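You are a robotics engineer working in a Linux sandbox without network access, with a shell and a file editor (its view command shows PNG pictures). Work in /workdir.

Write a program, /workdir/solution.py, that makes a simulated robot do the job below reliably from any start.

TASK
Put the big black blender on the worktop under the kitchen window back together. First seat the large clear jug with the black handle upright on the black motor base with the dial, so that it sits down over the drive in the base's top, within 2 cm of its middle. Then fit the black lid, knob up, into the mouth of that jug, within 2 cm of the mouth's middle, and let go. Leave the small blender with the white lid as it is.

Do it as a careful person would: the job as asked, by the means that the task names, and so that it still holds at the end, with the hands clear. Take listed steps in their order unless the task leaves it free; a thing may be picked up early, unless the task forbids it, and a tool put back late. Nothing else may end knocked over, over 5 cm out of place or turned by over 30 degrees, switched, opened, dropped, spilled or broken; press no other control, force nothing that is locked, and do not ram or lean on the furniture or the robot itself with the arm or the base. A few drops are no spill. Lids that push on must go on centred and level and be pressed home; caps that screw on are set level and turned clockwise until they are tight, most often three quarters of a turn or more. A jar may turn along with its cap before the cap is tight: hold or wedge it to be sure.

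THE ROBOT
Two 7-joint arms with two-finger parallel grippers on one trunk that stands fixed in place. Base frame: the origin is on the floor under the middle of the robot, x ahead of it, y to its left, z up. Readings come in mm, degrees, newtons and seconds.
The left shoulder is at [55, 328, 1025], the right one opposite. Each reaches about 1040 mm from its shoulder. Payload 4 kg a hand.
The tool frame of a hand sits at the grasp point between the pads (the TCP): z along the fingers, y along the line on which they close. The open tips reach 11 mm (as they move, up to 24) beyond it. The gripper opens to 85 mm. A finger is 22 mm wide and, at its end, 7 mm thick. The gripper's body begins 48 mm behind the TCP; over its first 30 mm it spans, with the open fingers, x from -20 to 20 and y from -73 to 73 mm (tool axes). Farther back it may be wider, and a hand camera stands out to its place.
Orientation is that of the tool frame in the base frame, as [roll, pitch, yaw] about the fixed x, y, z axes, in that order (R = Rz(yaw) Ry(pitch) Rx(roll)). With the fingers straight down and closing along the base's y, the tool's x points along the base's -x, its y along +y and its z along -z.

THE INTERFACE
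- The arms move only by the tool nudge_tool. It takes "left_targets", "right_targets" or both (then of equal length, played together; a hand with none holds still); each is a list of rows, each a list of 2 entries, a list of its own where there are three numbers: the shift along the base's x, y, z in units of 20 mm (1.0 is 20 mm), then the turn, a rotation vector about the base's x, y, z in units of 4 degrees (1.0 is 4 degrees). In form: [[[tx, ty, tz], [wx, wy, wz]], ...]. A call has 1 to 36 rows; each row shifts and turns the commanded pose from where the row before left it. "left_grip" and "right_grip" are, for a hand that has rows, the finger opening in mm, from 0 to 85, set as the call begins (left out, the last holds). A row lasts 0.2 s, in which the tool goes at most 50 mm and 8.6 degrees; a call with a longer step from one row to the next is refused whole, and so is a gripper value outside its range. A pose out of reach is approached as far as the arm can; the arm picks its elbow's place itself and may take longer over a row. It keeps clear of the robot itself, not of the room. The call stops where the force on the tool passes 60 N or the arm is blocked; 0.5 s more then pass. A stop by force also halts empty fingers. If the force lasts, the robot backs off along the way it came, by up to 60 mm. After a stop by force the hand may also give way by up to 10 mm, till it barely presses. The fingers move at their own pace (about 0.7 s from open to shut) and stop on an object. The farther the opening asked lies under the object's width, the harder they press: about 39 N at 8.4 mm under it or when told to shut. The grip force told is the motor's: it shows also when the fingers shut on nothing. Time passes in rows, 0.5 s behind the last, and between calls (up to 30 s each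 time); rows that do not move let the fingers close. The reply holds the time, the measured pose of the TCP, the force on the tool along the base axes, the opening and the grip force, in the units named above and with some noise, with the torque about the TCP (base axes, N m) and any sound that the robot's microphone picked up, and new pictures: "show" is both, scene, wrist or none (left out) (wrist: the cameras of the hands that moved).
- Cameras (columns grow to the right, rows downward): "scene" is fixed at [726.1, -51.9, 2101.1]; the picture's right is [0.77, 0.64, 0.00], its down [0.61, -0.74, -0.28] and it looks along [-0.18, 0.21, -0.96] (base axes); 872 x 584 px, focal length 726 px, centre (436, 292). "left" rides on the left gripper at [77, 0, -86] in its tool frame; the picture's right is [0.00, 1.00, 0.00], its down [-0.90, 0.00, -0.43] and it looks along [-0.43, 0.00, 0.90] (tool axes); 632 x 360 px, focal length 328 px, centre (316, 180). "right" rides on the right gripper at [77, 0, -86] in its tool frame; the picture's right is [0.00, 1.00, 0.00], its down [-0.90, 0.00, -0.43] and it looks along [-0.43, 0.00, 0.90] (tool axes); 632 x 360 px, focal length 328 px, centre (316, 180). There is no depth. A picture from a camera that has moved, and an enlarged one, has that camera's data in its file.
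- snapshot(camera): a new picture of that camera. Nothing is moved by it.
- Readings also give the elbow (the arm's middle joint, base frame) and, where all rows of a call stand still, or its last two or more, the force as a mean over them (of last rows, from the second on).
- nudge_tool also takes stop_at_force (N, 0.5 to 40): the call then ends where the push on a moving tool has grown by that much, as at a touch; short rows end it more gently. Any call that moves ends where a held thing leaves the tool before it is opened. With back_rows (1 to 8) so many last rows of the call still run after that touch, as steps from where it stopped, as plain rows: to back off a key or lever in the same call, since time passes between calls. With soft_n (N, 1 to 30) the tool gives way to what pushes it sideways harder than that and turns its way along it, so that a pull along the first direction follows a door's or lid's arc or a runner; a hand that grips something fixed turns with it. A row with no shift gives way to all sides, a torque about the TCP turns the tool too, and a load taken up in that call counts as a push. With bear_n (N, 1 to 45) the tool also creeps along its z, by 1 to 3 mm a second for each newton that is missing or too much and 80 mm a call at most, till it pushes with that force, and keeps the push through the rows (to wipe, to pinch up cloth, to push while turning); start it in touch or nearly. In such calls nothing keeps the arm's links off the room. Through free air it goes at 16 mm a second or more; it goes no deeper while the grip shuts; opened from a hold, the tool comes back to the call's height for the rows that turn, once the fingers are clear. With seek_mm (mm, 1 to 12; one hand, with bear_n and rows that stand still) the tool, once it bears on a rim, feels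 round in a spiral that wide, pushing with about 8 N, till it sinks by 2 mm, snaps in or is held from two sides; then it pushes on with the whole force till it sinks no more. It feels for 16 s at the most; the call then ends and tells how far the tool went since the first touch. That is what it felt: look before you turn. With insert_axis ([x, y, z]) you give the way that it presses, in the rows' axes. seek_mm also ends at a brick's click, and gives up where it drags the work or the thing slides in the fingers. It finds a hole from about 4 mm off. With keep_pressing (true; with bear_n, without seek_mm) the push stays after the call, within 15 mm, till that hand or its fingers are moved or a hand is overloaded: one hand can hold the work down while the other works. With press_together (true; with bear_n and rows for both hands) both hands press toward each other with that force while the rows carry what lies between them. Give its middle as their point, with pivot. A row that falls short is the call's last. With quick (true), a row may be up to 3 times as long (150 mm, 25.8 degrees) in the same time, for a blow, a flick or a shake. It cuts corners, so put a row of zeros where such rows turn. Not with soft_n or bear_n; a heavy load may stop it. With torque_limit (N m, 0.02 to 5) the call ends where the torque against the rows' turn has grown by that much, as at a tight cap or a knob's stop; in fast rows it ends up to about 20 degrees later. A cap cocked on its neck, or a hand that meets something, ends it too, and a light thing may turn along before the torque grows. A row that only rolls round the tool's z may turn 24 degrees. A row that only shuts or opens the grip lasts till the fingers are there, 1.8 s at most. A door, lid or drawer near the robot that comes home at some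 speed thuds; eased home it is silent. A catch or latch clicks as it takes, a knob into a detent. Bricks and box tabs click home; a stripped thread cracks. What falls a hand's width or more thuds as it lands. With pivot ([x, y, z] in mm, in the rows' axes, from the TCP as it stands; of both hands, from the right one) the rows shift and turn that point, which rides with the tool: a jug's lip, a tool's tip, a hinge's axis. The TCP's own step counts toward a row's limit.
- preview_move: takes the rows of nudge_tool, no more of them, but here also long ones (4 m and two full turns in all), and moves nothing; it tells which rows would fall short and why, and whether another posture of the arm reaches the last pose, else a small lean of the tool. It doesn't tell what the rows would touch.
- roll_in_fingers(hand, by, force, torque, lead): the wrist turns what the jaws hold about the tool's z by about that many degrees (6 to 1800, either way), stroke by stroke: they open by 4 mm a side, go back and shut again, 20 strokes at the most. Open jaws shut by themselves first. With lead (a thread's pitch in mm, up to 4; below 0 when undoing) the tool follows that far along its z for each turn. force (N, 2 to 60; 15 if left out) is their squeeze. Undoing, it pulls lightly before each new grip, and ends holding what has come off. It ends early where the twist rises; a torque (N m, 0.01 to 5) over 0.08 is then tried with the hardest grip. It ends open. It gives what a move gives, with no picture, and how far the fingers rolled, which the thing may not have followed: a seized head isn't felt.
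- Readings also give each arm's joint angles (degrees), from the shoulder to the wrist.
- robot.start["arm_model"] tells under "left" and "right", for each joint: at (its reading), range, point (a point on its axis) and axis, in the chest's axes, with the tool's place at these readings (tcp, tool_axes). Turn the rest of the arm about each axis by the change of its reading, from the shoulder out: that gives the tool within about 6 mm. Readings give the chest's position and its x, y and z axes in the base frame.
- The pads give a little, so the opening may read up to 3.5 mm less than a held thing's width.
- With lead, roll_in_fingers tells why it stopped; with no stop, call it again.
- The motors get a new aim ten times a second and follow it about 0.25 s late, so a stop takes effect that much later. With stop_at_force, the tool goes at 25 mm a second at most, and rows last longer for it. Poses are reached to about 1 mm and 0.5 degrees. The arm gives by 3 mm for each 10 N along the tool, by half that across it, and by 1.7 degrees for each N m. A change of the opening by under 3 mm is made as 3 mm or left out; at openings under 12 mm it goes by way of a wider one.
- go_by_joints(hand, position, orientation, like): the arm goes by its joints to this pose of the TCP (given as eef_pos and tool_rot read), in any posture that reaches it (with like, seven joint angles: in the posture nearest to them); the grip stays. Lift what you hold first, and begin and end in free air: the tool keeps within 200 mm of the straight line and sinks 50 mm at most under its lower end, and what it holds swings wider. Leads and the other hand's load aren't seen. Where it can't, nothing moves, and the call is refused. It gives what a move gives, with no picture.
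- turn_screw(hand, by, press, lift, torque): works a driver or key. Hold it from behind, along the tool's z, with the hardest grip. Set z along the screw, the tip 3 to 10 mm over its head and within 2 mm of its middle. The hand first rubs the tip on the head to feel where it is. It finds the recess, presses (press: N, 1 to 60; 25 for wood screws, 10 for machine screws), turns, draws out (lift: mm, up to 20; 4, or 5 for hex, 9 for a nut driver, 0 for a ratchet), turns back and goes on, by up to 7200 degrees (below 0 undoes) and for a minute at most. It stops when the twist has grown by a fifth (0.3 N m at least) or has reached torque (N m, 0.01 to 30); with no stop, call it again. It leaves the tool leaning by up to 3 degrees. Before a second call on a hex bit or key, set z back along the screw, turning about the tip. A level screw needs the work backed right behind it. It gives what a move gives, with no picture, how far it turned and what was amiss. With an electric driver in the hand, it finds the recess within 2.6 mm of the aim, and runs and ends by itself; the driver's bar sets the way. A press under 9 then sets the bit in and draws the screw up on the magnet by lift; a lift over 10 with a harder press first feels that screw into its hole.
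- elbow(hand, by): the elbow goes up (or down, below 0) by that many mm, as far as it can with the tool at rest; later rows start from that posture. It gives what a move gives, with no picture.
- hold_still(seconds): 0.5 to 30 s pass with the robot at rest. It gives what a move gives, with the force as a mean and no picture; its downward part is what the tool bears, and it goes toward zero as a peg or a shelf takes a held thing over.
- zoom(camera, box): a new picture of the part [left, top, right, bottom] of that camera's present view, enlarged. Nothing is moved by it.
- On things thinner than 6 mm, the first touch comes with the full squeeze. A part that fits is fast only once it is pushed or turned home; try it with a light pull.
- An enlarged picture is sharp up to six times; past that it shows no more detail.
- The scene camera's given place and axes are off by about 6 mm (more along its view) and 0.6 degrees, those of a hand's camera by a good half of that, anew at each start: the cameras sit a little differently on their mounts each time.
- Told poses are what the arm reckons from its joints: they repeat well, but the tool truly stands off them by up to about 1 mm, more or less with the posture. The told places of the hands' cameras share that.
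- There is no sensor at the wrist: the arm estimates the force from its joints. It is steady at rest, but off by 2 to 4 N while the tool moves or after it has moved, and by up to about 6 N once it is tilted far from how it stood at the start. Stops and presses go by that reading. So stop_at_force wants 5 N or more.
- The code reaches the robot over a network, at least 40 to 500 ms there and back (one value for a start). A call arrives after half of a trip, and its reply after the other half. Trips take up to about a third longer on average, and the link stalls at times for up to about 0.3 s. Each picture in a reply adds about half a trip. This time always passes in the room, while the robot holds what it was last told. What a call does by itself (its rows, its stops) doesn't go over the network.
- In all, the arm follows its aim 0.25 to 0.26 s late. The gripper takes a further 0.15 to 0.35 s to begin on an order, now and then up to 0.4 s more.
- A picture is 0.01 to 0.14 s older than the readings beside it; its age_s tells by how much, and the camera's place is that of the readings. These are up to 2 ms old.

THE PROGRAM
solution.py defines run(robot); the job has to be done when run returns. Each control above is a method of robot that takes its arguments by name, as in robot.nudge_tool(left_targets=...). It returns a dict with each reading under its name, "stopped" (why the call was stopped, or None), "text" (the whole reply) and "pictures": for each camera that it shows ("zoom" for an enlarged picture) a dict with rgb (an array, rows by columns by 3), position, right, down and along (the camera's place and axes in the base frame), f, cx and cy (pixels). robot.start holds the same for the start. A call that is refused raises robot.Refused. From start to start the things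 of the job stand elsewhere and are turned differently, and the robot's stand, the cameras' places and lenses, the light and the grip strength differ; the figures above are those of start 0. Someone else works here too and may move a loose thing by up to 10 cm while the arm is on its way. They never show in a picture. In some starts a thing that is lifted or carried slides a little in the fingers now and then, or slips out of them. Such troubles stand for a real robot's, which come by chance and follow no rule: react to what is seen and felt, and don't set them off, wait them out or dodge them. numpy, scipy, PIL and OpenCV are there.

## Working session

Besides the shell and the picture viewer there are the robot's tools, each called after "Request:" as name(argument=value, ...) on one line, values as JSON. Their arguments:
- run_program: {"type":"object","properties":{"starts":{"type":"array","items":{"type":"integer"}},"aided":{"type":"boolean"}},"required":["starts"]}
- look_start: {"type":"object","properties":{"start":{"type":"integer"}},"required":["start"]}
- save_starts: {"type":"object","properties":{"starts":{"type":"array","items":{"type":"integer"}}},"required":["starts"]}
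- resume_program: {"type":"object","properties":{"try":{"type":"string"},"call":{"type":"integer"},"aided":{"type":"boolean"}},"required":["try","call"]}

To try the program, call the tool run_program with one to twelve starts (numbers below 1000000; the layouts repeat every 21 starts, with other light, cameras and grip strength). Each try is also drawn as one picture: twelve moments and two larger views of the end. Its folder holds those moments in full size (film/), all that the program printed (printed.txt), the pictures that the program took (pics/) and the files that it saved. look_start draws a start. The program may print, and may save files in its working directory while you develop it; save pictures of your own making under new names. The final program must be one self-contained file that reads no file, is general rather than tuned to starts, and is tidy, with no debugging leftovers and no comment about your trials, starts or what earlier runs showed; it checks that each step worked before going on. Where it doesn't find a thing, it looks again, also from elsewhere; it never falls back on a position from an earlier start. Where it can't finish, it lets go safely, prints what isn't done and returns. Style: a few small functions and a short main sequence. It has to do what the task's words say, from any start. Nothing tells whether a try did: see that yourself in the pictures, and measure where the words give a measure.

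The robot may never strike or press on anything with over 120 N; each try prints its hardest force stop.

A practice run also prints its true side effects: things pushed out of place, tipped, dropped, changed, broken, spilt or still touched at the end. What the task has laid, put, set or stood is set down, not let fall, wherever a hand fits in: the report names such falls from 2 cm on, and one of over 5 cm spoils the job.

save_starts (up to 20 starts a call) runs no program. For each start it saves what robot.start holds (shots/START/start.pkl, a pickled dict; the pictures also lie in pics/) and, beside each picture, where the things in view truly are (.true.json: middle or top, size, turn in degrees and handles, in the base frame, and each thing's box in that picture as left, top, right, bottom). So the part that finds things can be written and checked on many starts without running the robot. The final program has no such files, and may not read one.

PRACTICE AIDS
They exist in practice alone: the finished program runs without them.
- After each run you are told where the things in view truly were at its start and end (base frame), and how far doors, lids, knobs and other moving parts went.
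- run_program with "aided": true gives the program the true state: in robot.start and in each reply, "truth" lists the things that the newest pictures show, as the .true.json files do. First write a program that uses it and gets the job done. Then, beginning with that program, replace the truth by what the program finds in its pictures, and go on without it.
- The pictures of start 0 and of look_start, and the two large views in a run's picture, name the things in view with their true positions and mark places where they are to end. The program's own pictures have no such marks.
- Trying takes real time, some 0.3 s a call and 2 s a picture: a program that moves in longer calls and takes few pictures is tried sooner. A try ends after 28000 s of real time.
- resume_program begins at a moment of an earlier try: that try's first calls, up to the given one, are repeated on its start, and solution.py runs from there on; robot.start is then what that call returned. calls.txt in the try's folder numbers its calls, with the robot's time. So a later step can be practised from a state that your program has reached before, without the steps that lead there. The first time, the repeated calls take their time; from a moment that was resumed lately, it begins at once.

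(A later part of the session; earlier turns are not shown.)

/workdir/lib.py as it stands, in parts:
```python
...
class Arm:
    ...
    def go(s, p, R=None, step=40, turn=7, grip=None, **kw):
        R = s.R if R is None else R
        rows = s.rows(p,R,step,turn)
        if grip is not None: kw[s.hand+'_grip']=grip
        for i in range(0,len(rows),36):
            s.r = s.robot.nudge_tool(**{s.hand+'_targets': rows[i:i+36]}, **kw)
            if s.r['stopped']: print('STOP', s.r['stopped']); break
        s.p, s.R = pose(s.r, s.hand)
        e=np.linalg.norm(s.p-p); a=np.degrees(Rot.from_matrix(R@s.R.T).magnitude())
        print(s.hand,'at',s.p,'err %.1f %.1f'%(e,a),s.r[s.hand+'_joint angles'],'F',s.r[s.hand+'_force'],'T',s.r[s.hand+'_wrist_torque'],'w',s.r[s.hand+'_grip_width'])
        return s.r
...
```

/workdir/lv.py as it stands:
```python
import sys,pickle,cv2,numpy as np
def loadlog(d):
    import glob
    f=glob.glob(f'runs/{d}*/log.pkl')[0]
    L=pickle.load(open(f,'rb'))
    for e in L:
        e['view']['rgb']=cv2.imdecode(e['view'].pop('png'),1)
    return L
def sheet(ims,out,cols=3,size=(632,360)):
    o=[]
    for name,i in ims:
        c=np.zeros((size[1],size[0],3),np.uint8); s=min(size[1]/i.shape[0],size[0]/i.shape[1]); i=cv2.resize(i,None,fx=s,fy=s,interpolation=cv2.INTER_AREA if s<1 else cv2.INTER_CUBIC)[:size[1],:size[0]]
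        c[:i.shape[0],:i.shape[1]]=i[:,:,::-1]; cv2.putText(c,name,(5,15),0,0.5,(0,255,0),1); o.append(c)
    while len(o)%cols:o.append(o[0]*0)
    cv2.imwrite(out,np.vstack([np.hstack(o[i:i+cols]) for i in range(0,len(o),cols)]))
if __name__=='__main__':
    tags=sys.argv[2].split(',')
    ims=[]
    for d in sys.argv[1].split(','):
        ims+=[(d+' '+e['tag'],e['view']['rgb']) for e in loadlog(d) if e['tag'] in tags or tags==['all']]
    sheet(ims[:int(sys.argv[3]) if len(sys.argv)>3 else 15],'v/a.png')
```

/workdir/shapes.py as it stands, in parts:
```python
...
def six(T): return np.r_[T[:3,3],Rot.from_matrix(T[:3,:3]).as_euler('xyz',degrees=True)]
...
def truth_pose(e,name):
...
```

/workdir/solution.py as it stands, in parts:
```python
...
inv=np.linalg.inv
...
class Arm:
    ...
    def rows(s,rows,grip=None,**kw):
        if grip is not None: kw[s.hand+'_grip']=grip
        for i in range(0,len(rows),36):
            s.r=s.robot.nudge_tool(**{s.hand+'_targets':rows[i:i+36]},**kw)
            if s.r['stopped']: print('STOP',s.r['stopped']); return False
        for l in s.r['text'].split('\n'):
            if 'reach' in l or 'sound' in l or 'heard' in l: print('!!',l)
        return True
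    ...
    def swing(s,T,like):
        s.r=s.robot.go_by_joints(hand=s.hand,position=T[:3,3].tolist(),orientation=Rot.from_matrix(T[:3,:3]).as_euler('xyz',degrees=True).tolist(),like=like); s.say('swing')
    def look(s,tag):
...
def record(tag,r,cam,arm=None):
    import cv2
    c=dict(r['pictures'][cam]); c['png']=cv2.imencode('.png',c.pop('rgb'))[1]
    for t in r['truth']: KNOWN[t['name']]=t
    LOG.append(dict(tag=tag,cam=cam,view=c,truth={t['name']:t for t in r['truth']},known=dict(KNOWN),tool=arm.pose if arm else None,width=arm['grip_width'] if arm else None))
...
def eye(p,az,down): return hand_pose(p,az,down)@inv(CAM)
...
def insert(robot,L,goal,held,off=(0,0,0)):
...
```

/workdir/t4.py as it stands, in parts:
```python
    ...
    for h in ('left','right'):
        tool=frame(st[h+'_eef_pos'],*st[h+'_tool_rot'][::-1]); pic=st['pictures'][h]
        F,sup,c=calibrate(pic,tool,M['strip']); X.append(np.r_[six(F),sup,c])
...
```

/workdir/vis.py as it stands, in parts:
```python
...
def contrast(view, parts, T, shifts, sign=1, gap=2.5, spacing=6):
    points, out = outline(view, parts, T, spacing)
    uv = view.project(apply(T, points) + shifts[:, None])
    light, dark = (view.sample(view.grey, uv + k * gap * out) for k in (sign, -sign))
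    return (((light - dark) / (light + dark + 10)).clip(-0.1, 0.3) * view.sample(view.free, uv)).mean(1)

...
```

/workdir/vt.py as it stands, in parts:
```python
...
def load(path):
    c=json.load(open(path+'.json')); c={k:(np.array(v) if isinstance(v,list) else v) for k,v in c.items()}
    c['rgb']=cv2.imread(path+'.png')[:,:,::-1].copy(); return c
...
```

```bash
cd /workdir && cat > core.py <<'E'
"""Put the big blender together: the jug onto its motor base, then the lid into the jug.

The left hand does the work; the right hand's camera watches the jug's foot while it is seated.
Things are found by fitting the outlines of their black parts to the hand cameras' pictures.
Lengths are in mm, angles in degrees, and poses are 4 x 4 matrices in the robot's base frame.
"""
from collections import namedtuple

import cv2
import numpy as np
from numpy.linalg import inv, norm
from scipy.spatial.transform import Rotation

SAME = np.eye(4)


class Setback(Exception):
    """A step did not work."""


# ---------------------------------------------------------------- geometry

def frame(position=(0, 0, 0), yaw=0, pitch=0, roll=0):
    pose = np.eye(4)
    pose[:3, :3] = Rotation.from_euler('xyz', [roll, pitch, yaw], degrees=True).as_matrix()
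    pose[:3, 3] = position
    return pose


def pointing(position, azimuth, down):
    """Tool pose with the camera on top and the fingers pointing `down` degrees below level."""
    return frame(position, azimuth, down - 90, 180)


def apply(pose, points):
    return points @ pose[:3, :3].T + pose[:3, 3]


def raised(pose, height):
    return frame([0, 0, height]) @ pose


def backed(tool, distance):
    return tool @ frame([0, 0, -distance])


def yaw_of(pose):
    return np.degrees(np.arctan2(pose[1, 0], pose[0, 0]))


def nearest_quarter(angle):
    return 90 * round(angle / 90)


def offset(pose, goal):
    """How far a pose is from its goal: sideways, in height and in tilt."""
    rest = inv(goal) @ pose
    return norm(rest[:2, 3]), rest[2, 3], np.degrees(np.arccos(min(rest[2, 2], 1)))


def grid(*axes):
    return np.stack(np.meshgrid(*axes, indexing='ij'), -1).reshape(-1, len(axes))


# ---------------------------------------------------------------- shapes: each part is a stack of rings

def loft(profile, power=4):
    """Rounded squares, given as (half width, height)."""
    angles = np.arange(32) * np.pi / 16
    ring = np.c_[np.cos(angles), np.sin(angles)]
    ring /= norm(ring, power, axis=1)[:, None]
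    return np.array([np.c_[ring * half, np.full(32, z)] for half, z in profile])


def tube(path, radius):
    """A round bar along a path of (x, z)."""
    path = np.insert(np.array(path, float), 1, 0, axis=1)
    legs = np.diff(path, axis=0)
    legs /= norm(legs, axis=1)[:, None]
    across = np.cross(np.r_[legs[:1], legs[:-1] + legs[1:], legs[-1:]], [0, 1, 0])
    across /= norm(across, axis=1)[:, None]
    angles = np.arange(12)[:, None] * np.pi / 6
    return path[:, None] + radius * (np.cos(angles) * [0, 1, 0] + np.sin(angles) * across[:, None])


def block(pose, x, y, height):
    """A box with these half widths; with no height it is a flat patch."""
    ring = np.array([[x, y], [-x, y], [-x, -y], [x, -y]])
    return apply(pose, np.array([np.c_[ring * k, np.full(4, z)] for k, z in ((1, 0), (1, height), (0, height))]))


# Origins: the middle of the base's top, of the jug's foot (x towards the handle) and of the lid's underside.
Thing = namedtuple('Thing', 'name parts height yaws')
WORKTOP, SEAT, MOUTH = 925, 1080, 227
BASE = Thing('motor base', [loft([(86.2, -156.8), (82.9, -91), (80.5, -60), (79.1, -36.8), (69.2, 0.2), (0, 0.2)], 4.77)]
             + [block(frame(yaw=a) @ frame([63.5, 0, 0]), 4.5, 11.3, 6.5) for a in (0, 90, 180, 270)],
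             SEAT, (-15, 0, 15))
JUG = Thing('jug', [tube([(66.2, 216.4), (100.3, 209), (107.4, 202.6), (109.6, 194.7), (104.2, 88.2),
                          (102.9, 84.6), (99.2, 79.6), (58.4, 58.4)], 9.25), loft([(55, 0), (56, 15.8)])],
            WORKTOP, range(-130, -49, 8))
LID = Thing('lid', [loft([(0, 6.7), (69.3, 6.7), (69.5, 16.5), (0, 16.5)])], WORKTOP, range(0, 90, 10))
PAD_STRIPS = [block(frame([11, y, -9.2], pitch=90), 17.25, 2.6, 0) for y in (-46.86, 46.86)]
STANDING = (8, 8, 0.3, 0.1, 0.1, 6)


# ---------------------------------------------------------------- seeing

class View:
    """A picture, the pose of its camera, and which of its pixels are free of known things in the way."""

    def __init__(self, picture, mount=SAME):
        self.grey = cv2.GaussianBlur(np.float32(picture['rgb'].max(2)), (0, 0), 0.7)
        self.free = np.pad(np.ones(np.subtract(self.grey.shape, 8), np.uint8), 4)
        self.pose = np.r_[np.transpose([picture[k] for k in ('right', 'down', 'along', 'position')]), SAME[3:]] @ mount
        self.f, self.centre = picture['f'], np.array([picture['cx'], picture['cy']]) - 0.5

    def project(self, points, pose=SAME):
        seen = apply(inv(self.pose) @ pose, points)
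        return self.centre + self.f * seen[..., :2] / np.maximum(seen[..., 2:], 1)

    def hide(self, corners, pose):
        cv2.fillConvexPoly(self.free, cv2.convexHull(np.int32(self.project(np.array(corners), pose))), 0)


def sample(image, pixels):
    return cv2.remap(image, np.float32(pixels).reshape(len(pixels), -1, 2), None,
                     cv2.INTER_LINEAR).reshape(pixels.shape[:-1])


def contour(part, eye):
    """The directed edges that bound the faces of a part which are turned to the eye."""
    onward = np.roll(part, -1, 1)
    normals = np.cross(onward[1:] - part[:-1], part[1:] - onward[:-1])
    front = np.int8(np.sum(normals * (eye - part[:-1]), 2) > 1e-6)
    rings = np.diff(front, axis=0, prepend=0, append=0), part, onward
    seams = np.roll(front, 1, 1) - front, part[:-1], part[1:]
    return np.concatenate([np.stack([a[side == k], b[side == k]][::k], 1)
                           for k in (1, -1) for side, a, b in (rings, seams)])


def outline(view, parts, pose, spacing):
    """Points on the parts' outline, so many pixels apart, and the outward direction in the picture at each."""
    edges = np.concatenate([contour(part, (inv(pose) @ view.pose)[:3, 3]) for part in parts])
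    steps = np.diff(view.project(edges, pose), axis=1)[:, 0]
    lengths = norm(steps, axis=1).clip(1e-6, 700)
    along = np.linspace(0, lengths.sum(), int(lengths.sum() / spacing) + 3)[1:-1]
    i = np.searchsorted(lengths.cumsum(), along)
    rest = ((lengths.cumsum()[i] - along) / lengths[i])[:, None]
    return edges[i, 0] * rest + edges[i, 1] * (1 - rest), steps[i, ::-1] * [-1, 1] / lengths[i, None]


def best_shift(view, parts, pose, reach, dark=1):
    """Shift the pose, within reach along x, y and z, to where its outline has the most contrast."""
    step = 3 * norm(apply(pose, parts[0]).mean((0, 1)) - view.pose[:3, 3]) / view.f
    shifts = grid(*[step * np.arange(-n, n + 1) for n in np.ceil(np.divide(reach, step)).clip(0, 15)])
    points, outward = outline(view, parts, pose, 7)
    pixels = view.project(apply(pose, points) + shifts[:, None])
    light, shade = (sample(view.grey, pixels + 2.5 * k * outward) for k in (dark, -dark))
    scores = np.mean(((light - shade) / (light + shade + 10)).clip(-0.1, 0.3) * sample(view.free, pixels), 1)
    return frame(shifts[scores.argmax()]) @ pose, scores.max()


def find_edges(view, pixels, outward, span):
    """The distance from each pixel to the best dark-to-light edge across it, and that edge's strength."""
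    across = np.arange(-span - 3, span + 3.1, 0.5)
    grey = sample(view.grey, pixels[:, None] + across[:, None] * outward[:, None])
    strength = (grey[:, 8:-4] - grey[:, 4:-8]) / (grey[:, :-12] + 15) * np.exp(-0.5 * (across[6:-6] / span) ** 2)
    near = strength.argmax(1)[:, None] + np.arange(3, 10)
    weight = (np.take_along_axis(grey, near + 1, 1) - np.take_along_axis(grey, near - 1, 1)).clip(1e-3) ** 2
    return np.average(across[near], 1, weight), strength.max(1)


def fit(view, parts, start, slack, dark=1):
    """Fit the outline to the picture's edges; slack is the doubt in x, y, z, roll, pitch and yaw.

    Returns the pose and the share of the outline in view that lies on an edge.
    """
    def moved(change):
        return start @ frame(change[:3], *change[:2:-1])

    change, prior = np.zeros(6), np.diag(1 / np.square(slack))
    for span in (10, 6, 4, 3, 2, 2):
        points, outward = outline(view, parts, moved(change), 4)
        pixels = view.project(points, moved(change))
        free = sample(view.free, pixels) > 0
        if free.sum() < 30:
            return start, 0
        points, pixels, outward = points[free], pixels[free], dark * outward[free]
        miss, strength = find_edges(view, pixels, outward, span)
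        slopes = 100 * np.stack([np.sum((view.project(points, moved(change + little)) - pixels) * outward, 1)
                                 for little in np.eye(6) / 100], 1)
        step = np.zeros(6)
        for scale in (1, 0.6, 0.4, 0.3):
            weighted = slopes.T * (strength / 0.25).clip(0, 1) / (1 + ((miss - slopes @ step) / scale / span) ** 2) ** 2
            step = np.linalg.solve(weighted @ slopes + prior, weighted @ miss - prior @ change)
        change += step
    return moved(change), np.mean((np.abs(miss - slopes @ step) < 1.2) & (strength > 0.06))


def locate(view, thing, guess, reach=(10, 10, 0), slack=STANDING):
    """The thing's pose near a guess."""
    pose, support = fit(view, thing.parts, best_shift(view, thing.parts, guess, reach)[0], slack)
    if support < 0.45:
        raise Setback(f'the {thing.name} is not where it was expected')
    return pose


def search(view, thing, xs, ys):
    """The thing's most likely pose, standing anywhere between these limits, and its support."""
    tiles = grid(np.arange(xs[0] + 35, xs[1], 70), np.arange(ys[0] + 35, ys[1], 70), [thing.height])
    leads = [max((best_shift(view, thing.parts, frame(tile, yaw), (35, 35, 0)) for yaw in thing.yaws),
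                 key=lambda lead: lead[1]) for tile in tiles]
    leads.sort(key=lambda lead: -lead[1])
    fits = [fit(view, thing.parts, pose, STANDING) for pose, _ in leads[:5]]
    return max(((pose, support * min(1, best_shift(view, thing.parts, pose, (0, 0, 0))[1] / 0.15))
                for pose, support in fits), key=lambda found: found[1])


# ---------------------------------------------------------------- the hands

class Hand:
    STILL = [[[0, 0, 0], [0, 0, 0]]]

    def __init__(self, robot, side):
        self.robot, self.side, self.reply, self.mount = robot, side, robot.start, SAME

    @property
    def pose(self):
        return frame(self.reply[self.side + '_eef_pos'], *self.reply[self.side + '_tool_rot'][::-1])

    @property
    def width(self):
        return self.reply[self.side + '_grip_width']

    def play(self, rows, **options):
        """Run rows; False if they were stopped."""
        for i in range(0, len(rows), 36):
            self.reply = self.robot.nudge_tool(**{self.side + '_targets': rows[i:i + 36]}, **options)
            if self.reply['stopped']:
                return False
        return True

    def reach(self, goal, held=SAME, step=30, **options):
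        """Take the tool, or what it holds, straight towards a pose; False if something stopped it."""
        start = self.pose @ held
        shift = goal[:3, 3] - start[:3, 3]
        turn = Rotation.from_matrix(goal[:3, :3] @ start[:3, :3].T).as_rotvec(degrees=True)
        count = int(max(norm(shift) / step, norm(turn) / min(step / 4, 6))) + 1
        lever = self.pose[:3, 3] - start[:3, 3]
        path = [shift * k + Rotation.from_rotvec(turn * k, degrees=True).apply(lever)
                for k in np.linspace(0, 1, count + 1)]
        return self.play([[(d / 20).tolist(), (turn / count / 4).tolist()] for d in np.diff(path, axis=0)], **options)

    def move(self, goal, held=SAME, step=30, **options):
        """The same, where the way has to be free."""
        if not self.reach(goal, held, step, **options):
            raise Setback(f'the {self.side} hand was stopped: {self.reply["stopped"]}')
        if norm((self.pose @ held - goal)[:3, 3]) > 12:
            raise Setback(f'the {self.side} hand cannot get there')

    def creep(self, goal, held=SAME):
        self.move(goal, held, 5, stop_at_force=7)

    def lower(self, depth):
        """Go down until something bears the hand or its load."""
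        self.reach(raised(self.pose, -depth), step=2.5, stop_at_force=7)

    def swing(self, goal, posture):
        try:
            self.reply = self.robot.go_by_joints(
                hand=self.side, position=goal[:3, 3].tolist(), like=posture,
                orientation=Rotation.from_matrix(goal[:3, :3]).as_euler('xyz', degrees=True).tolist())
        except self.robot.Refused:
            self.move(goal)

    def grip(self, width):
        self.play(self.STILL * 5, **{self.side + '_grip': width})

    def look(self):
        self.play(self.STILL, show='wrist')
        view = View(self.reply['pictures'][self.side], self.mount)
        gap, tip = self.width / 2, 24 - 13 * (self.width / 85) ** 2
        finger = 12, [(gap - 1, tip), (gap + 9, tip), (gap + 18, tip - 38), (gap - 1, -55)]
        links = 20, [(gap + 2, tip - 45), (gap + 38, tip - 51), (0, -62), (gap / 2 + 55, -62)]
        for side in (1, -1):
            for half, corners in (finger, links):
                view.hide([(x, side * y, z) for x in (-half, half) for y, z in corners], self.pose)
        return view

    def calibrate(self):
        """Learn how the camera sits on its mount from the light strips on the open pads; True if they were clear."""
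        self.grip(85)
        self.play(self.STILL, show='wrist')
        view = View(self.reply['pictures'][self.side])
        strips = [apply(inv(view.pose) @ self.pose, strip) for strip in PAD_STRIPS]
        guess, _ = best_shift(view, strips, view.pose, (12, 12, 12), dark=-1)
        pose, support = fit(view, strips, guess, (3, 3, 3, 0.3, 0.3, 0.3), dark=-1)
        if support > 0.6:
            self.mount = inv(pose) @ view.pose
        return support > 0.6


SHOULDER, NEAR, FAR = np.array([60, 330, 1025]), 268, 720
ELBOW_UP = [0, -30, 0, 105, 0, 50, 0]
PARKED = pointing([280, -480, 1280], 0, 25)
LOOKOUTS = [pointing([330, 380, 1330], 0, 32), pointing([340, 130, 1320], -8, 40), pointing([330, 250, 1330], 15, 45),
            pointing([360, 0, 1320], -20, 40), pointing([320, 470, 1320], -15, 42)]


def wrist_of(tool):
    return backed(tool, 310)[:3, 3]


def stretch(tool):
    """How far the left wrist is from its shoulder; the arm can do NEAR to FAR."""
    return norm(wrist_of(tool) - SHOULDER)


def get_ready(left, right):
    for hand, station in ((left, LOOKOUTS[0]), (right, PARKED)):
        calibrated = hand.calibrate()
        hand.move(frame([270 - hand.pose[0, 3], 0, 1260 - hand.pose[2, 3]]) @ hand.pose)
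        hand.swing(station, ELBOW_UP)
        if not calibrated and not hand.calibrate():
            print(f'The {hand.side} camera is used as it was told, without calibration.')


def find(left, thing, first, xs):
    """Look for a thing on the worktop, from one lookout after the other."""
    for lookout in np.roll(LOOKOUTS, -first, 0):
        left.move(lookout)
        pose, support = search(left.look(), thing, xs, (-230, 650))
        if support > 0.55:
            return pose
    raise Setback(f'the {thing.name} is not to be seen')


def close_in(left, thing, pose, stages):
    """Go through tool poses given in the thing's frame, looking at the thing anew from each."""
    for stage in stages:
        if norm((pose @ stage - left.pose)[:3, 3]) > 50:
            left.move(pose @ stage)
        else:
            left.creep(pose @ stage)
        expected, pose = pose, locate(left.look(), thing, pose)
        if offset(pose, expected)[0] > (4 if stage is stages[-1] else 15):
            raise Setback(f'the {thing.name} has moved')
    return pose


def carry(left, route, held, least):
    for goal in route:
        left.move(goal, held, 22)
        if left.width < least:
            raise Setback('the hand lost its load')


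def put_back(left, route, held, opening):
    """Take what is held back along a route and set it down at its end."""
    for goal in route:
        left.reach(goal, held, 15)
    left.lower(45)
    left.grip(opening)
    left.reach(backed(left.pose, 60), step=10)


def withdraw(left):
    """Leave whatever is between the open fingers and return to the first lookout."""
    if left.pose[0, 3] > 380 or left.pose[2, 3] < 1250:
        left.reach(backed(left.pose, 45), step=10)
        left.reach(raised(left.pose, max(0, 1300 - left.pose[2, 3])))
    left.reach(LOOKOUTS[0], left_grip=85)
    left.swing(LOOKOUTS[0], ELBOW_UP)


# ---------------------------------------------------------------- the jug

def handle_grasp(down):
    """One finger through the handle's loop and one above it, so that its top bar cannot fall out."""
    return frame([88, 0, 211.7], pitch=12.3) @ frame(roll=-down) @ frame(yaw=5, roll=-90) @ frame([0, 0, 4])


def take_jug(left, base):
    """Grip the jug's handle; returns where the jug stands."""
    jug = find(left, JUG, 1, (330, base[0, 3] - 130))
    down = next((d for d in range(0, 40, 4)
                 if all(stretch(backed(jug @ handle_grasp(d), k)) > NEAR for k in (0, 45))), 40)
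    left.grip(36)
    jug = close_in(left, JUG, jug, [raised(backed(handle_grasp(down + 20), 135), 45),
                                    backed(handle_grasp(down + 8), 90), backed(handle_grasp(down), 45),
                                    handle_grasp(down)])
    left.grip(0)
    if not 15 < left.width < 26:
        left.grip(36)
        raise Setback('the fingers missed the handle')
    return jug, handle_grasp(down)


def watch_jug(left, right, held, reach=8):
    """Where the jug is now, as the right camera sees it."""
    return locate(right.look(), JUG, left.pose @ held, (reach,) * 3, (6, 6, 6, 3, 3, 4))


def sits(jug, base):
    sideways, height, tilt = offset(jug, base)
    return sideways < 8 and abs(height) < 3 and tilt < 2.5


def seat_jug(left, right, base, held):
    """Bring the foot down between the lugs of the base, and open the fingers once it sits there."""
    def over(*shift):
        return frame(shift) @ base @ frame(yaw=-90)

    held = inv(left.pose) @ watch_jug(left, right, held, 32)
    for shift in ((10, -40, 35), (0, -35, 16)):
        left.creep(over(*shift), held)
        held = inv(left.pose) @ watch_jug(left, right, held, 16)
    for _ in range(4):
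        for _ in range(4):
            left.creep(over(0, 0, 14), held)
            held = inv(left.pose) @ watch_jug(left, right, held, 16)
            sideways, _, tilt = offset(left.pose @ held, over(0, 0, 14))
            if sideways < 1.2 and tilt < 1.5:
                break
        left.lower(22)
        jug = watch_jug(left, right, held)
        held = inv(left.pose) @ jug
        if sits(jug, base):
            left.grip(36)
            jug = watch_jug(left, right, held)
            if sits(jug, base):
                return jug
            left.grip(0)
        left.creep(raised(left.pose, 14 - offset(jug, base)[1]))
    raise Setback('the jug does not sit down on the base')


def place_jug(left, right, base):
    """Carry the jug over the small blender, beside the wall cabinet, and seat it. Returns its pose there."""
    jug, grasp = take_jug(left, base)
    held, (x, y, _) = inv(left.pose) @ jug, base[:3, 3]
    route = [raised(jug, 25), frame([min(jug[0, 3], x - 240), jug[1, 3], SEAT + 35], yaw_of(jug)),
             frame([x - 240, y - 40, SEAT + 105], -90), frame([x + 20, y - 40, SEAT + 105], -90),
             frame([x + 20, y - 40, SEAT + 70], -90)]
    entry = pointing([330, 50, 1150], 35, 10)
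    carry(left, route, held, 8)
    try:
        right.move(entry, right_grip=0)
        right.move(pointing([x - 240, y - 90, SEAT + 80], 30, -8) @ frame([-77, 0, 86]))
        seen_base = locate(right.look(), BASE, base, (20, 20, 3), (5, 5, 2, 0.15, 0.15, 3))
        seated = seat_jug(left, right, seen_base, held)
        left.reach(backed(seated @ grasp, 50), step=5)
        seated = watch_jug(left, right, inv(left.pose) @ seated)
    except Setback:
        right.reach(entry)
        put_back(left, [frame([x + 10, y - 35, SEAT + 16], -90)] + route[::-1], held, 36)
        raise
    finally:
        right.reach(entry)
        right.reach(PARKED)
    if not sits(seated, seen_base):
        raise Setback('the jug did not stay in its seat')
    return frame([*seated[:2, 3], SEAT], yaw_of(seated))


# ---------------------------------------------------------------- the lid

def knob_grasp(azimuth, down):
    """The pads on the knob, with their tips just clear of the lid's plate."""
    height = 19.5 + 21 * np.sin(np.radians(down)) + 11 * np.cos(np.radians(down))
    return frame(yaw=azimuth) @ pointing([-3, 0, height], 0, down)


def plan_lid(lid, mouth):
    """The grasp, in the lid's frame, that the arm reaches best both here and at the mouth; None if there is none."""
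    best, choice = -np.inf, None
    for down, azimuth, quarter in grid(range(20, 41, 5), range(32, 61, 2), range(0, 360, 90)):
        grasp = knob_grasp(azimuth + quarter, down)
        pick, place = lid @ grasp, raised(mouth, 12) @ knob_grasp(azimuth, down)
        heading = np.degrees(np.arctan2(pick[1, 2], pick[0, 2]))
        room = min(FAR - stretch(place), stretch(pick) - NEAR, mouth[0, 3] - 215 - wrist_of(pick)[0],
                   3 * (heading + 15), 3 * (100 - heading), 20)
        score = room - abs(down - 30) / 5 - abs(azimuth - 42) / 5
        if room > 0 and score > best:
            best, choice = score, grasp
    return choice


def watch_lid(left, held):
    """How the lid lies in the fingers now."""
    slid, support = fit(left.look(), [apply(held, part) for part in LID.parts], left.pose, (4, 1, 4, 2, 5, 2))
    if left.width < 28 or support < 0.6:
        raise Setback('the lid is not securely in the fingers')
    return inv(left.pose) @ slid @ held


def take_lid(left, lid, grasp):
    """Grip the knob and lift the lid a little; returns its pose in the tool's frame."""
    left.grip(60)
    left.move(raised(lid @ grasp, 220))
    lid = close_in(left, LID, lid, [raised(backed(grasp, 50), 70), raised(grasp, 28), grasp])
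    left.grip(0)
    held = inv(left.pose) @ lid
    left.move(raised(left.pose, 25), step=8)
    return held


def turn_lid(left, lid, mouth):
    """Turn the lid where it lies, so that one grasp serves both to lift and to fit it."""
    turn = 25 + yaw_of(mouth) - yaw_of(lid)
    turn -= nearest_quarter(turn)
    held = take_lid(left, lid, knob_grasp(65 - turn / 2 - yaw_of(lid), 50))
    put_back(left, [raised(lid, 15) @ frame(yaw=turn)], held, 60)


def insert_lid(left, mouth, held, bias):
    """Dip the plug's far corner into the mouth, slide it in under the cabinet, level it and press it home."""
    quarter = frame(yaw=nearest_quarter(yaw_of(inv(mouth) @ left.pose @ held)))
    for shift, lean in (((-4, -38, 24), 0), ((-4, -36, 13), 1)):
        left.creep(mouth @ frame(shift, 0, 2.5 * lean, -5 * lean) @ quarter, held)
        held = watch_lid(left, held)
    for shift, lean in (((-3, -8, 11), 1), ((2, 2, 9), 1), ((1.5, 1.5, 5), 0)):
        left.reach(mouth @ frame(np.add(shift, bias), 0, 2.5 * lean, -5 * lean) @ quarter, held, 3, stop_at_force=7)
    left.reach(mouth @ frame([0, 0, -6]) @ quarter, held, 2, stop_at_force=9)
    return held


def view_from_front(left, mouth):
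    """A picture of the jug's top, without what the wall cabinet hides."""
    left.move(mouth @ pointing([-150, -110, 63], 36, 22))
    view = left.look()
    view.hide(grid((-170, 200), (40, 200), (30, 60)), mouth)
    return view


def place_lid(left, jug):
    mouth = jug @ frame([0, 0, MOUTH], 90)
    lid = find(left, LID, 0, (330, mouth[0, 3] - 110))
    grasp = plan_lid(lid, mouth)
    if grasp is None:
        turn_lid(left, lid, mouth)
        raise Setback('the lid had to be turned first')
    held = watch_lid(left, take_lid(left, lid, grasp))
    heading = yaw_of(inv(mouth) @ frame(yaw=46) @ inv(frame(yaw=np.degrees(np.arctan2(grasp[1, 2], grasp[0, 2])))))
    quarter = frame(yaw=nearest_quarter(heading))
    route = [raised(lid, 25), raised(lid, 210), mouth @ frame([-250, -45, 28]) @ quarter,
             mouth @ frame([-4, -40, 28]) @ quarter]
    for goal in route[1:]:
        carry(left, [goal], held, 28)
        held = watch_lid(left, held)
    for bias in ((0, 0, 0), (3, 3, 0), (-3, 2, 0), (2, -3, 0)):
        held = insert_lid(left, mouth, held, bias)
        grasp = inv(held)
        left.grip(50)
        left.reach(backed(left.pose, 50), step=10)
        lid = locate(view_from_front(left, mouth), LID, mouth @ quarter, (6, 6, 6), (4, 4, 4, 3, 3, 3))
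        sideways, height, tilt = offset(lid, mouth)
        if sideways < 6 and abs(height) < 2.5 and tilt < 2:
            return
        left.move(backed(lid @ grasp, 50))
        left.creep(lid @ grasp)
        left.grip(0)
        held = inv(left.pose) @ lid
        left.reach(mouth @ frame([0, -2, 11], 0, 0, -5) @ quarter, held, 3, stop_at_force=7)
        left.reach(mouth @ frame([-4, -36, 13], 0, 0, -5) @ quarter, held, 3, stop_at_force=7)
    raise Setback('the lid does not go down into the mouth')


# ---------------------------------------------------------------- the job

def persist(left, step, tries):
    """Repeat a step, with the hand withdrawn in between, until it works."""
    for remaining in range(tries, 0, -1):
        try:
            return step()
        except Setback as setback:
            if remaining == 1:
                raise
            print(f'Trying again: {setback}.')
            left.grip(max(36, min(60, left.width + 25)))
            withdraw(left)


def run(robot):
    left, right = Hand(robot, 'left'), Hand(robot, 'right')
    undone = 'the jug is not on its base and the lid is not on the jug'
    try:
        get_ready(left, right)
        base = find(left, BASE, 0, (590, 930))
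        jug = persist(left, lambda: place_jug(left, right, base), 5)
        undone = 'the lid is not on the jug'
        left.move(raised(backed(left.pose, 50), 40), left_grip=85)
        jug = locate(view_from_front(left, jug @ frame([0, 0, MOUTH], 90)), JUG, jug, (5, 5, 0), (3, 3, 0.3, 0.1, 0.1, 0.5))
        withdraw(left)
        persist(left, lambda: place_lid(left, jug), 12)
        print('The jug is seated on its base and the lid is in its mouth.')
    except (Setback, robot.Refused) as setback:
        print(f'Not done: {undone} ({setback}).')
    withdraw(left)
E
cat > dev.py <<'E'


# ======== development wrapper: logs only ========
import builtins, pickle, sys
np.set_printoptions(precision=1, suppress=True, linewidth=200)
_OUT = open('out.txt', 'w'); _LOG = []; _KNOWN = {}; _STATE = {}
def _p(*a): builtins.print(*a, file=_OUT, flush=True)
def print(*a): builtins.print(*a); _p('##', *a)
def _six(T): return np.r_[T[:3, 3], Rotation.from_matrix(T[:3, :3]).as_euler('xyz', degrees=True)]
def _callers(): 
    f = sys._getframe(2); o = []
    while f and len(o) < 2:
        n = f.f_code.co_name
        if not n.startswith(('_', '<')) and n not in ('move', 'creep', 'reach', 'play', 'lower', 'grip'): o.append(n)
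        f = f.f_back
    return o[0]
def _true(name):
    K = _KNOWN
    if name == 'jug':
        j = K['blender jug']; m = K['jug blender jug mouth']['top']
        src = np.array([[0, 0, 227], [108, 0, 141], [27.5, 0, 117.5]]); dst = np.array([m, j['handles'][0], j['centre']])
        if j['tilt'] <= 0: return frame([m[0], m[1], m[2] - 227], j['yaw'])
        R, _ = Rotation.align_vectors(dst - dst.mean(0), src - src.mean(0)); T = np.eye(4); T[:3, :3] = R.as_matrix(); T[:3, 3] = dst.mean(0) - R.apply(src.mean(0)); return T
    if name == 'lid': l = K['blender lid']; return frame(np.array(l['centre']) - [0, 0, 21], l['yaw'])
    b = K['jug blender base']; return frame(b['top'], b['yaw'])
def _err(name, T):
    try: G = _true(name)
    except KeyError: return str(_six(T))
    t = _KNOWN['blender lid']['tilt'] if name == 'lid' else _KNOWN['blender jug']['tilt'] if name == 'jug' else 0
    c = np.array([0, 0, 21. if name == 'lid' else 0])
    return 'true %s y%.0f t%d err %s y%.1f t%.1f' % (np.round(G[:3, 3]).astype(int), yaw_of(G), t, apply(T, c) - apply(G, c), (yaw_of(T) - yaw_of(G) + 45) % 90 - 45, offset(T, SAME)[2])
_play = Hand.play
def _play2(self, rows, **o):
    ok = _play(self, rows, **o); r = self.reply
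    for t in r.get('truth') or []: _KNOWN[t['name']] = t
    if 'show' in o:
        c = dict(r['pictures'][self.side]); c['png'] = cv2.imencode('.png', c.pop('rgb'))[1]
        _LOG.append(dict(tag='look', cam=self.side, view=c, known=dict(_KNOWN), tool=self.pose, width=self.width, mount=self.mount, calls=[], clock=r['clock']))
    elif rows[0] != Hand.STILL[0] or not ok:
        _p('m %.0f' % r['clock'], self.side[0], _callers(), np.round(self.pose[:3, 3]).astype(int), np.round(r[self.side + '_joint angles']).astype(int), 'F', np.round(r[self.side + '_force']).astype(int), 'w%.0f' % self.width, 'STOP ' + r['stopped'][:90] if not ok else '')
    for l in r['text'].split('\n'):
        if 'reach' in l or 'sound' in l or 'heard' in l: _p('!!', l[:160])
    return ok
Hand.play = _play2
_fit = fit
def fit(view, parts, start, slack, dark=1):
    r = _fit(view, parts, start, slack, dark); _STATE['fit'] = r
    if dark < 0: _p('calib', _six(inv(r[0]) @ view.pose), 'sup %.2f' % r[1]); _LOG[-1]['tag'] = 'calib'
    return r
_locate = locate
def locate(view, thing, guess, reach=(10, 10, 0), slack=STANDING):
    who = _callers() if sys._getframe(1).f_code.co_name.startswith('_') else sys._getframe(1).f_code.co_name
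    try: return _locate(view, thing, guess, reach, slack)
    finally:
        T, s = _STATE['fit']; _LOG[-1]['tag'] = who; _LOG[-1]['calls'].append((thing.name, guess, reach, slack, T, s))
        _p('see %d' % (len(_LOG) - 1), who, thing.name, 'sup %.2f' % s, _err(thing.name, T))
_search = search
def search(view, thing, xs, ys):
    T, s = _search(view, thing, xs, ys); _LOG[-1]['tag'] = 'search'; _LOG[-1]['calls'].append((thing.name, None, xs, ys, T, s))
    _p('see %d search' % (len(_LOG) - 1), thing.name, 'sup %.2f' % s, _err(thing.name, T)); return T, s
_watch_lid = watch_lid
def watch_lid(left, held, *a, **k):
    try: return _watch_lid(left, held, *a, **k)
    finally:
        T, s = _STATE['fit']; _LOG[-1]['tag'] = 'watch_lid'; _LOG[-1]['calls'].append(('lid', left.pose @ held, None, None, T @ held, s))
        _p('see %d watch_lid sup %.2f' % (len(_LOG) - 1, s), _err('lid', T @ held), 'slid', _six(inv(left.pose) @ T))
_run = run
def run(robot):
    try: _run(robot)
    finally: pickle.dump(_LOG, open('log.pkl', 'wb'))
E
cat core.py dev.py > solution.py
cat > t9.py <<'E'
import time,numpy as np
from lv import loadlog
import core as C
from shapes import truth_pose,six
np.set_printoptions(precision=1,suppress=True,linewidth=200)
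class Fake:
    def __init__(s,e): s.e=e; s.start=s.nudge_tool()
    def nudge_tool(s,**k):
        e=s.e; x=six(e['tool']); h=e['cam']; return {'stopped':None,h+'_eef_pos':x[:3],h+'_tool_rot':x[3:],h+'_grip_width':e['width'],'pictures':{h:e['view']}}
if __name__=='__main__':
  from ba import RUNS
  for d in RUNS:
    L=loadlog(d); e=[e for e in L if e['tag']=='top' and e['cam']=='left'][0]
    H=C.Hand(Fake(e),'left'); t=time.time(); ok=H.calibrate(); print(d,ok,six(H.mount),'%.1fs'%(time.time()-t)); v=H.look(); bx=truth_pose(e,'base')[0,3]
    for th,n,xs in((C.BASE,'base',(590,930)),(C.JUG,'jug',(330,bx-130)),(C.LID,'lid',(330,bx-110))):
        t=time.time(); T,s=C.search(v,th,xs,(-230,650)); G=truth_pose(e,n); print('   ',n,G[:2,3],'err',(T-G)[:3,3],'%.1f'%((C.yaw_of(T)-C.yaw_of(G)+45)%90-45),'sup %.2f'%s,'%.1fs'%(time.time()-t))
E
python3 t9.py
```

```text
013_start3 True [-1.65 -3.15  1.13 -0.06  0.13  0.03] 0.1s
    base [780. 425.] err [3.89 2.05 0.06] -0.3 sup 0.80 0.3s
    jug [507.  98.] err [2.07 1.42 0.  ] -0.5 sup 0.69 1.0s
    lid [506. 408.] err [ 2.33  1.5  -0.  ] 0.3 sup 1.00 0.4s
014_start11 True [-0.66  3.08  1.84 -0.17 -0.04  0.08] 0.1s
    base [730. 525.] err [3.62 0.18 0.09] -0.0 sup 0.78 0.3s
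    jug [517.  58.] err [21.46  4.02  0.01] -13.1 sup 0.33 0.8s
    lid [472. 504.] err [ 2.27 -0.8   0.02] 0.3 sup 1.00 0.4s
014_start19 True [ 0.97  1.67 -1.19 -0.05  0.13  0.56] 0.1s
    base [780. 475.] err [2.79 0.06 0.03] 0.3 sup 0.77 0.3s
    jug [568. 324.] err [ 2.5  -1.59 -0.01] 0.2 sup 0.78 1.0s
    lid [563. 526.] err [ 1.28 -2.21 -0.  ] 1.3 sup 0.96 0.4s
014_start2 True [-0.89 -0.87 -6.22  0.1  -0.09 -0.23] 0.1s
    base [680. 425.] err [-0.82 -0.35  0.03] 0.1 sup 0.78 0.3s
    jug [436. 298.] err [ 77.65 -91.09   0.  ] -44.9 sup 0.18 0.7s
    lid [450. 488.] err [-0.18 -0.48 -0.01] -0.3 sup 0.94 0.3s
014_start5 True [-1.72 -0.26  1.32 -0.2  -0.11 -0.15] 0.1s
    base [830. 425.] err [ 4.45 -0.2   0.05] -0.1 sup 0.88 0.3s
    jug [548. -78.] err [ 2.81 -2.36 -0.  ] -0.6 sup 0.54 1.0s
    lid [566. 333.] err [ 2.48 -1.14  0.05] -0.7 sup 0.99 0.5s
018_start14 True [ 2.33 -0.18 -0.59  0.08  0.28  0.43] 0.1s
    base [730. 425.] err [1.19 2.49 0.  ] 0.3 sup 0.81 0.3s
    jug [474. -76.] err [1.44 1.47 0.  ] -0.5 sup 0.42 0.8s
    lid [481. 346.] err [0.49 1.39 0.01] 0.2 sup 1.00 0.4s
018_start2 True [-1.   -1.06 -6.3   0.09 -0.09 -0.2 ] 0.1s
    base [680. 425.] err [-0.97 -0.59  0.01] 0.0 sup 0.81 0.3s
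    jug [436. 298.] err [ 76.99 -91.01   0.  ] -44.7 sup 0.20 0.7s
    lid [450. 488.] err [-0.28 -0.4  -0.01] 0.1 sup 1.00 0.3s
```

Request:
run_program(starts=[2,14], aided=true)

```text
start 2: the program ran to its end; ended at 228 s after 101 calls; force stops 0; side effects: none; picture: runs/019_start2/film.png
truly, at the start (base frame, mm): blender jug middle [436.0, 271.0, 1043.0], turned -90.0 degrees; jug blender base top [680.0, 425.0, 1080.0], turned -90.0 degrees; blender lid middle [450.0, 488.0, 946.0], turned 89.0 degrees; jug blender jug mouth top [436.0, 298.0, 1152.0], turned -90.0 degrees; jug blender paddle middle [436.0, 298.0, 943.0], turned to 0.0 degrees (shut 0.0, open 360.0); dishwasher tablet middle [251.0, 572.0, 937.0], turned 1.0 degrees; dishwasher tablet dish middle [268.0, 586.0, 935.0], turned 0.0 degrees; jug blender speed dial middle [578.0, 425.0, 985.0], turned to 0.0 degrees (shut 0.0, open 120.0); strawberry middle [476.0, 644.0, 944.0], turned -88.0 degrees; strawberry middle [517.0, 643.0, 944.0], turned -93.0 degrees; blender cup middle [610.0, 250.0, 1138.0], turned -90.0 degrees; strawberry dish middle [500.0, 660.0, 936.0], turned -90.0 degrees; cup lid middle [610.0, 250.0, 1213.0], turned -90.0 degrees; strawberry middle [476.0, 695.0, 944.0], turned -89.0 degrees; personal blender middle [610.0, 250.0, 1004.0], turned -90.0 degrees; air fryer heat dial middle [557.0, -45.0, 1189.0], turned to 0.0 degrees (shut 0.0, open 210.0)
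truly, at the end (base frame, mm): blender jug middle [681.0, 397.0, 1198.0], turned -89.0 degrees; jug blender base top [680.0, 425.0, 1080.0], turned -90.0 degrees; blender lid middle [681.0, 425.0, 1328.0], turned 91.0 degrees; jug blender jug mouth top [680.0, 425.0, 1307.0], turned -89.0 degrees; cup lid middle [610.0, 250.0, 1213.0], turned -90.0 degrees; blender cup middle [610.0, 250.0, 1138.0], turned -90.0 degrees; paper towel roll middle [620.0, -600.0, 1073.0], turned -90.0 degrees; jug blender paddle middle [680.0, 425.0, 1098.0], turned to 0.3 degrees (shut 0.0, open 360.0); jug blender speed dial middle [578.0, 425.0, 985.0], turned to 0.0 degrees (shut 0.0, open 120.0); air fryer right start button middle [564.0, -170.0, 1189.0], slid to -0.0 (shut 0.0, open 2.0); corner bowl cupboard door middle [322.0, 624.0, 1701.0], turned to 0.0 degrees (shut 0.0, open 105.0); dishwasher tablet middle [251.0, 572.0, 937.0], turned 1.0 degrees
truly, parts that move: jug blender paddle turns from 0 (shut) to 360 (open) degrees: 0 at the start, 0 to 0.3 on the way, 0.3 at the end; jug blender speed dial turns from 0 (shut) to 120 (open) degrees: 0 at the start, 0 to 0 on the way, 0 at the end; air fryer heat dial turns from 0 (shut) to 210 (open) degrees: 0 at the start, 0 to 0 on the way, 0 at the end; air fryer right basket slides from 0 (shut) to 200 (open) mm: 0 at the start, 0 to 0 on the way, 0 at the end; corner bowl cupboard door turns from 0 (shut) to 105 (open) degrees: 0 at the start, 0 to 0 on the way, 0 at the end; personal blender paddle turns from 0 (shut) to 360 (open) degrees: 0 at the start, 0 to 0 on the way, 0 at the end; air fryer left start button slides from 0 (shut) to 2 (open) mm: -0 at the start, -0 to -0 on the way, -0 at the end; personal blender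 mix button slides from 0 (shut) to 2 (open) mm: -0 at the start, -0 to -0 on the way, -0 at the end
Trying again: the jug is not where it was expected.
The jug is seated on its base and the lid is in its mouth.

start 14: the program ran to its end; ended at 211 s after 89 calls; force stops 0; side effects: none; picture: runs/019_start14/film.png
truly, at the start (base frame, mm): blender jug middle [474.0, -103.0, 1043.0], turned -90.0 degrees; jug blender base top [730.0, 425.0, 1080.0], turned -90.0 degrees; blender lid middle [481.0, 346.0, 946.0], turned 51.0 degrees; jug blender jug mouth top [474.0, -76.0, 1152.0], turned -90.0 degrees; blender cup middle [660.0, 250.0, 1138.0], turned -90.0 degrees; personal blender paddle middle [660.0, 250.0, 1093.0], turned to 0.0 degrees (shut 0.0, open 360.0); personal blender mix button middle [608.0, 250.0, 1000.0], slid to -0.0 (shut 0.0, open 2.0); cup lid middle [660.0, 250.0, 1213.0], turned -90.0 degrees; jug blender speed dial middle [628.0, 425.0, 985.0], turned to 0.0 degrees (shut 0.0, open 120.0); personal blender middle [660.0, 250.0, 1004.0], turned -90.0 degrees; jug blender middle [730.0, 425.0, 1006.0], turned -90.0 degrees; air fryer left start button middle [614.0, 80.0, 1189.0], slid to -0.0 (shut 0.0, open 2.0); air fryer right start button middle [614.0, -170.0, 1189.0], slid to -0.0 (shut 0.0, open 2.0); jug blender paddle middle [474.0, -76.0, 943.0], turned to 0.0 degrees (shut 0.0, open 360.0); dishwasher tablet middle [301.0, 572.0, 937.0], turned 1.0 degrees; strawberry middle [567.0, 643.0, 944.0], turned -93.0 degrees
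truly, at the end (base frame, mm): blender jug middle [728.0, 401.0, 1198.0], turned -90.0 degrees; jug blender base top [730.0, 425.0, 1080.0], turned -90.0 degrees; blender lid middle [728.0, 428.0, 1328.0], turned 0.0 degrees; jug blender jug mouth top [729.0, 428.0, 1307.0], turned -90.0 degrees; cup lid middle [660.0, 250.0, 1213.0], turned -90.0 degrees; blender cup middle [660.0, 250.0, 1138.0], turned -90.0 degrees; personal blender paddle middle [660.0, 250.0, 1093.0], turned to 0.0 degrees (shut 0.0, open 360.0); air fryer left start button middle [614.0, 80.0, 1189.0], slid to -0.0 (shut 0.0, open 2.0); corner bowl cupboard door middle [372.0, 624.0, 1701.0], turned to 0.0 degrees (shut 0.0, open 105.0); dishwasher tablet dish middle [318.0, 586.0, 935.0], turned 0.0 degrees
truly, parts that move: personal blender paddle turns from 0 (shut) to 360 (open) degrees: 0 at the start, 0 to 0 on the way, 0 at the end; personal blender mix button slides from 0 (shut) to 2 (open) mm: -0 at the start, -0 to -0 on the way, -0 at the end; jug blender speed dial turns from 0 (shut) to 120 (open) degrees: 0 at the start, 0 to 0 on the way, 0 at the end; air fryer left start button slides from 0 (shut) to 2 (open) mm: -0 at the start, -0 to -0 on the way, -0 at the end; air fryer right start button slides from 0 (shut) to 2 (open) mm: -0 at the start, -0 to -0 on the way, -0 at the end; jug blender paddle turns from 0 (shut) to 360 (open) degrees: 0 at the start, -0.3 to 0 on the way, -0.3 at the end; air fryer heat dial turns from 0 (shut) to 210 (open) degrees: 0 at the start, 0 to 0 on the way, 0 at the end; air fryer right basket slides from 0 (shut) to 200 (open) mm: 0 at the start, 0 to 0 on the way, 0 at the end
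The jug is seated on its base and the lid is in its mouth.
```

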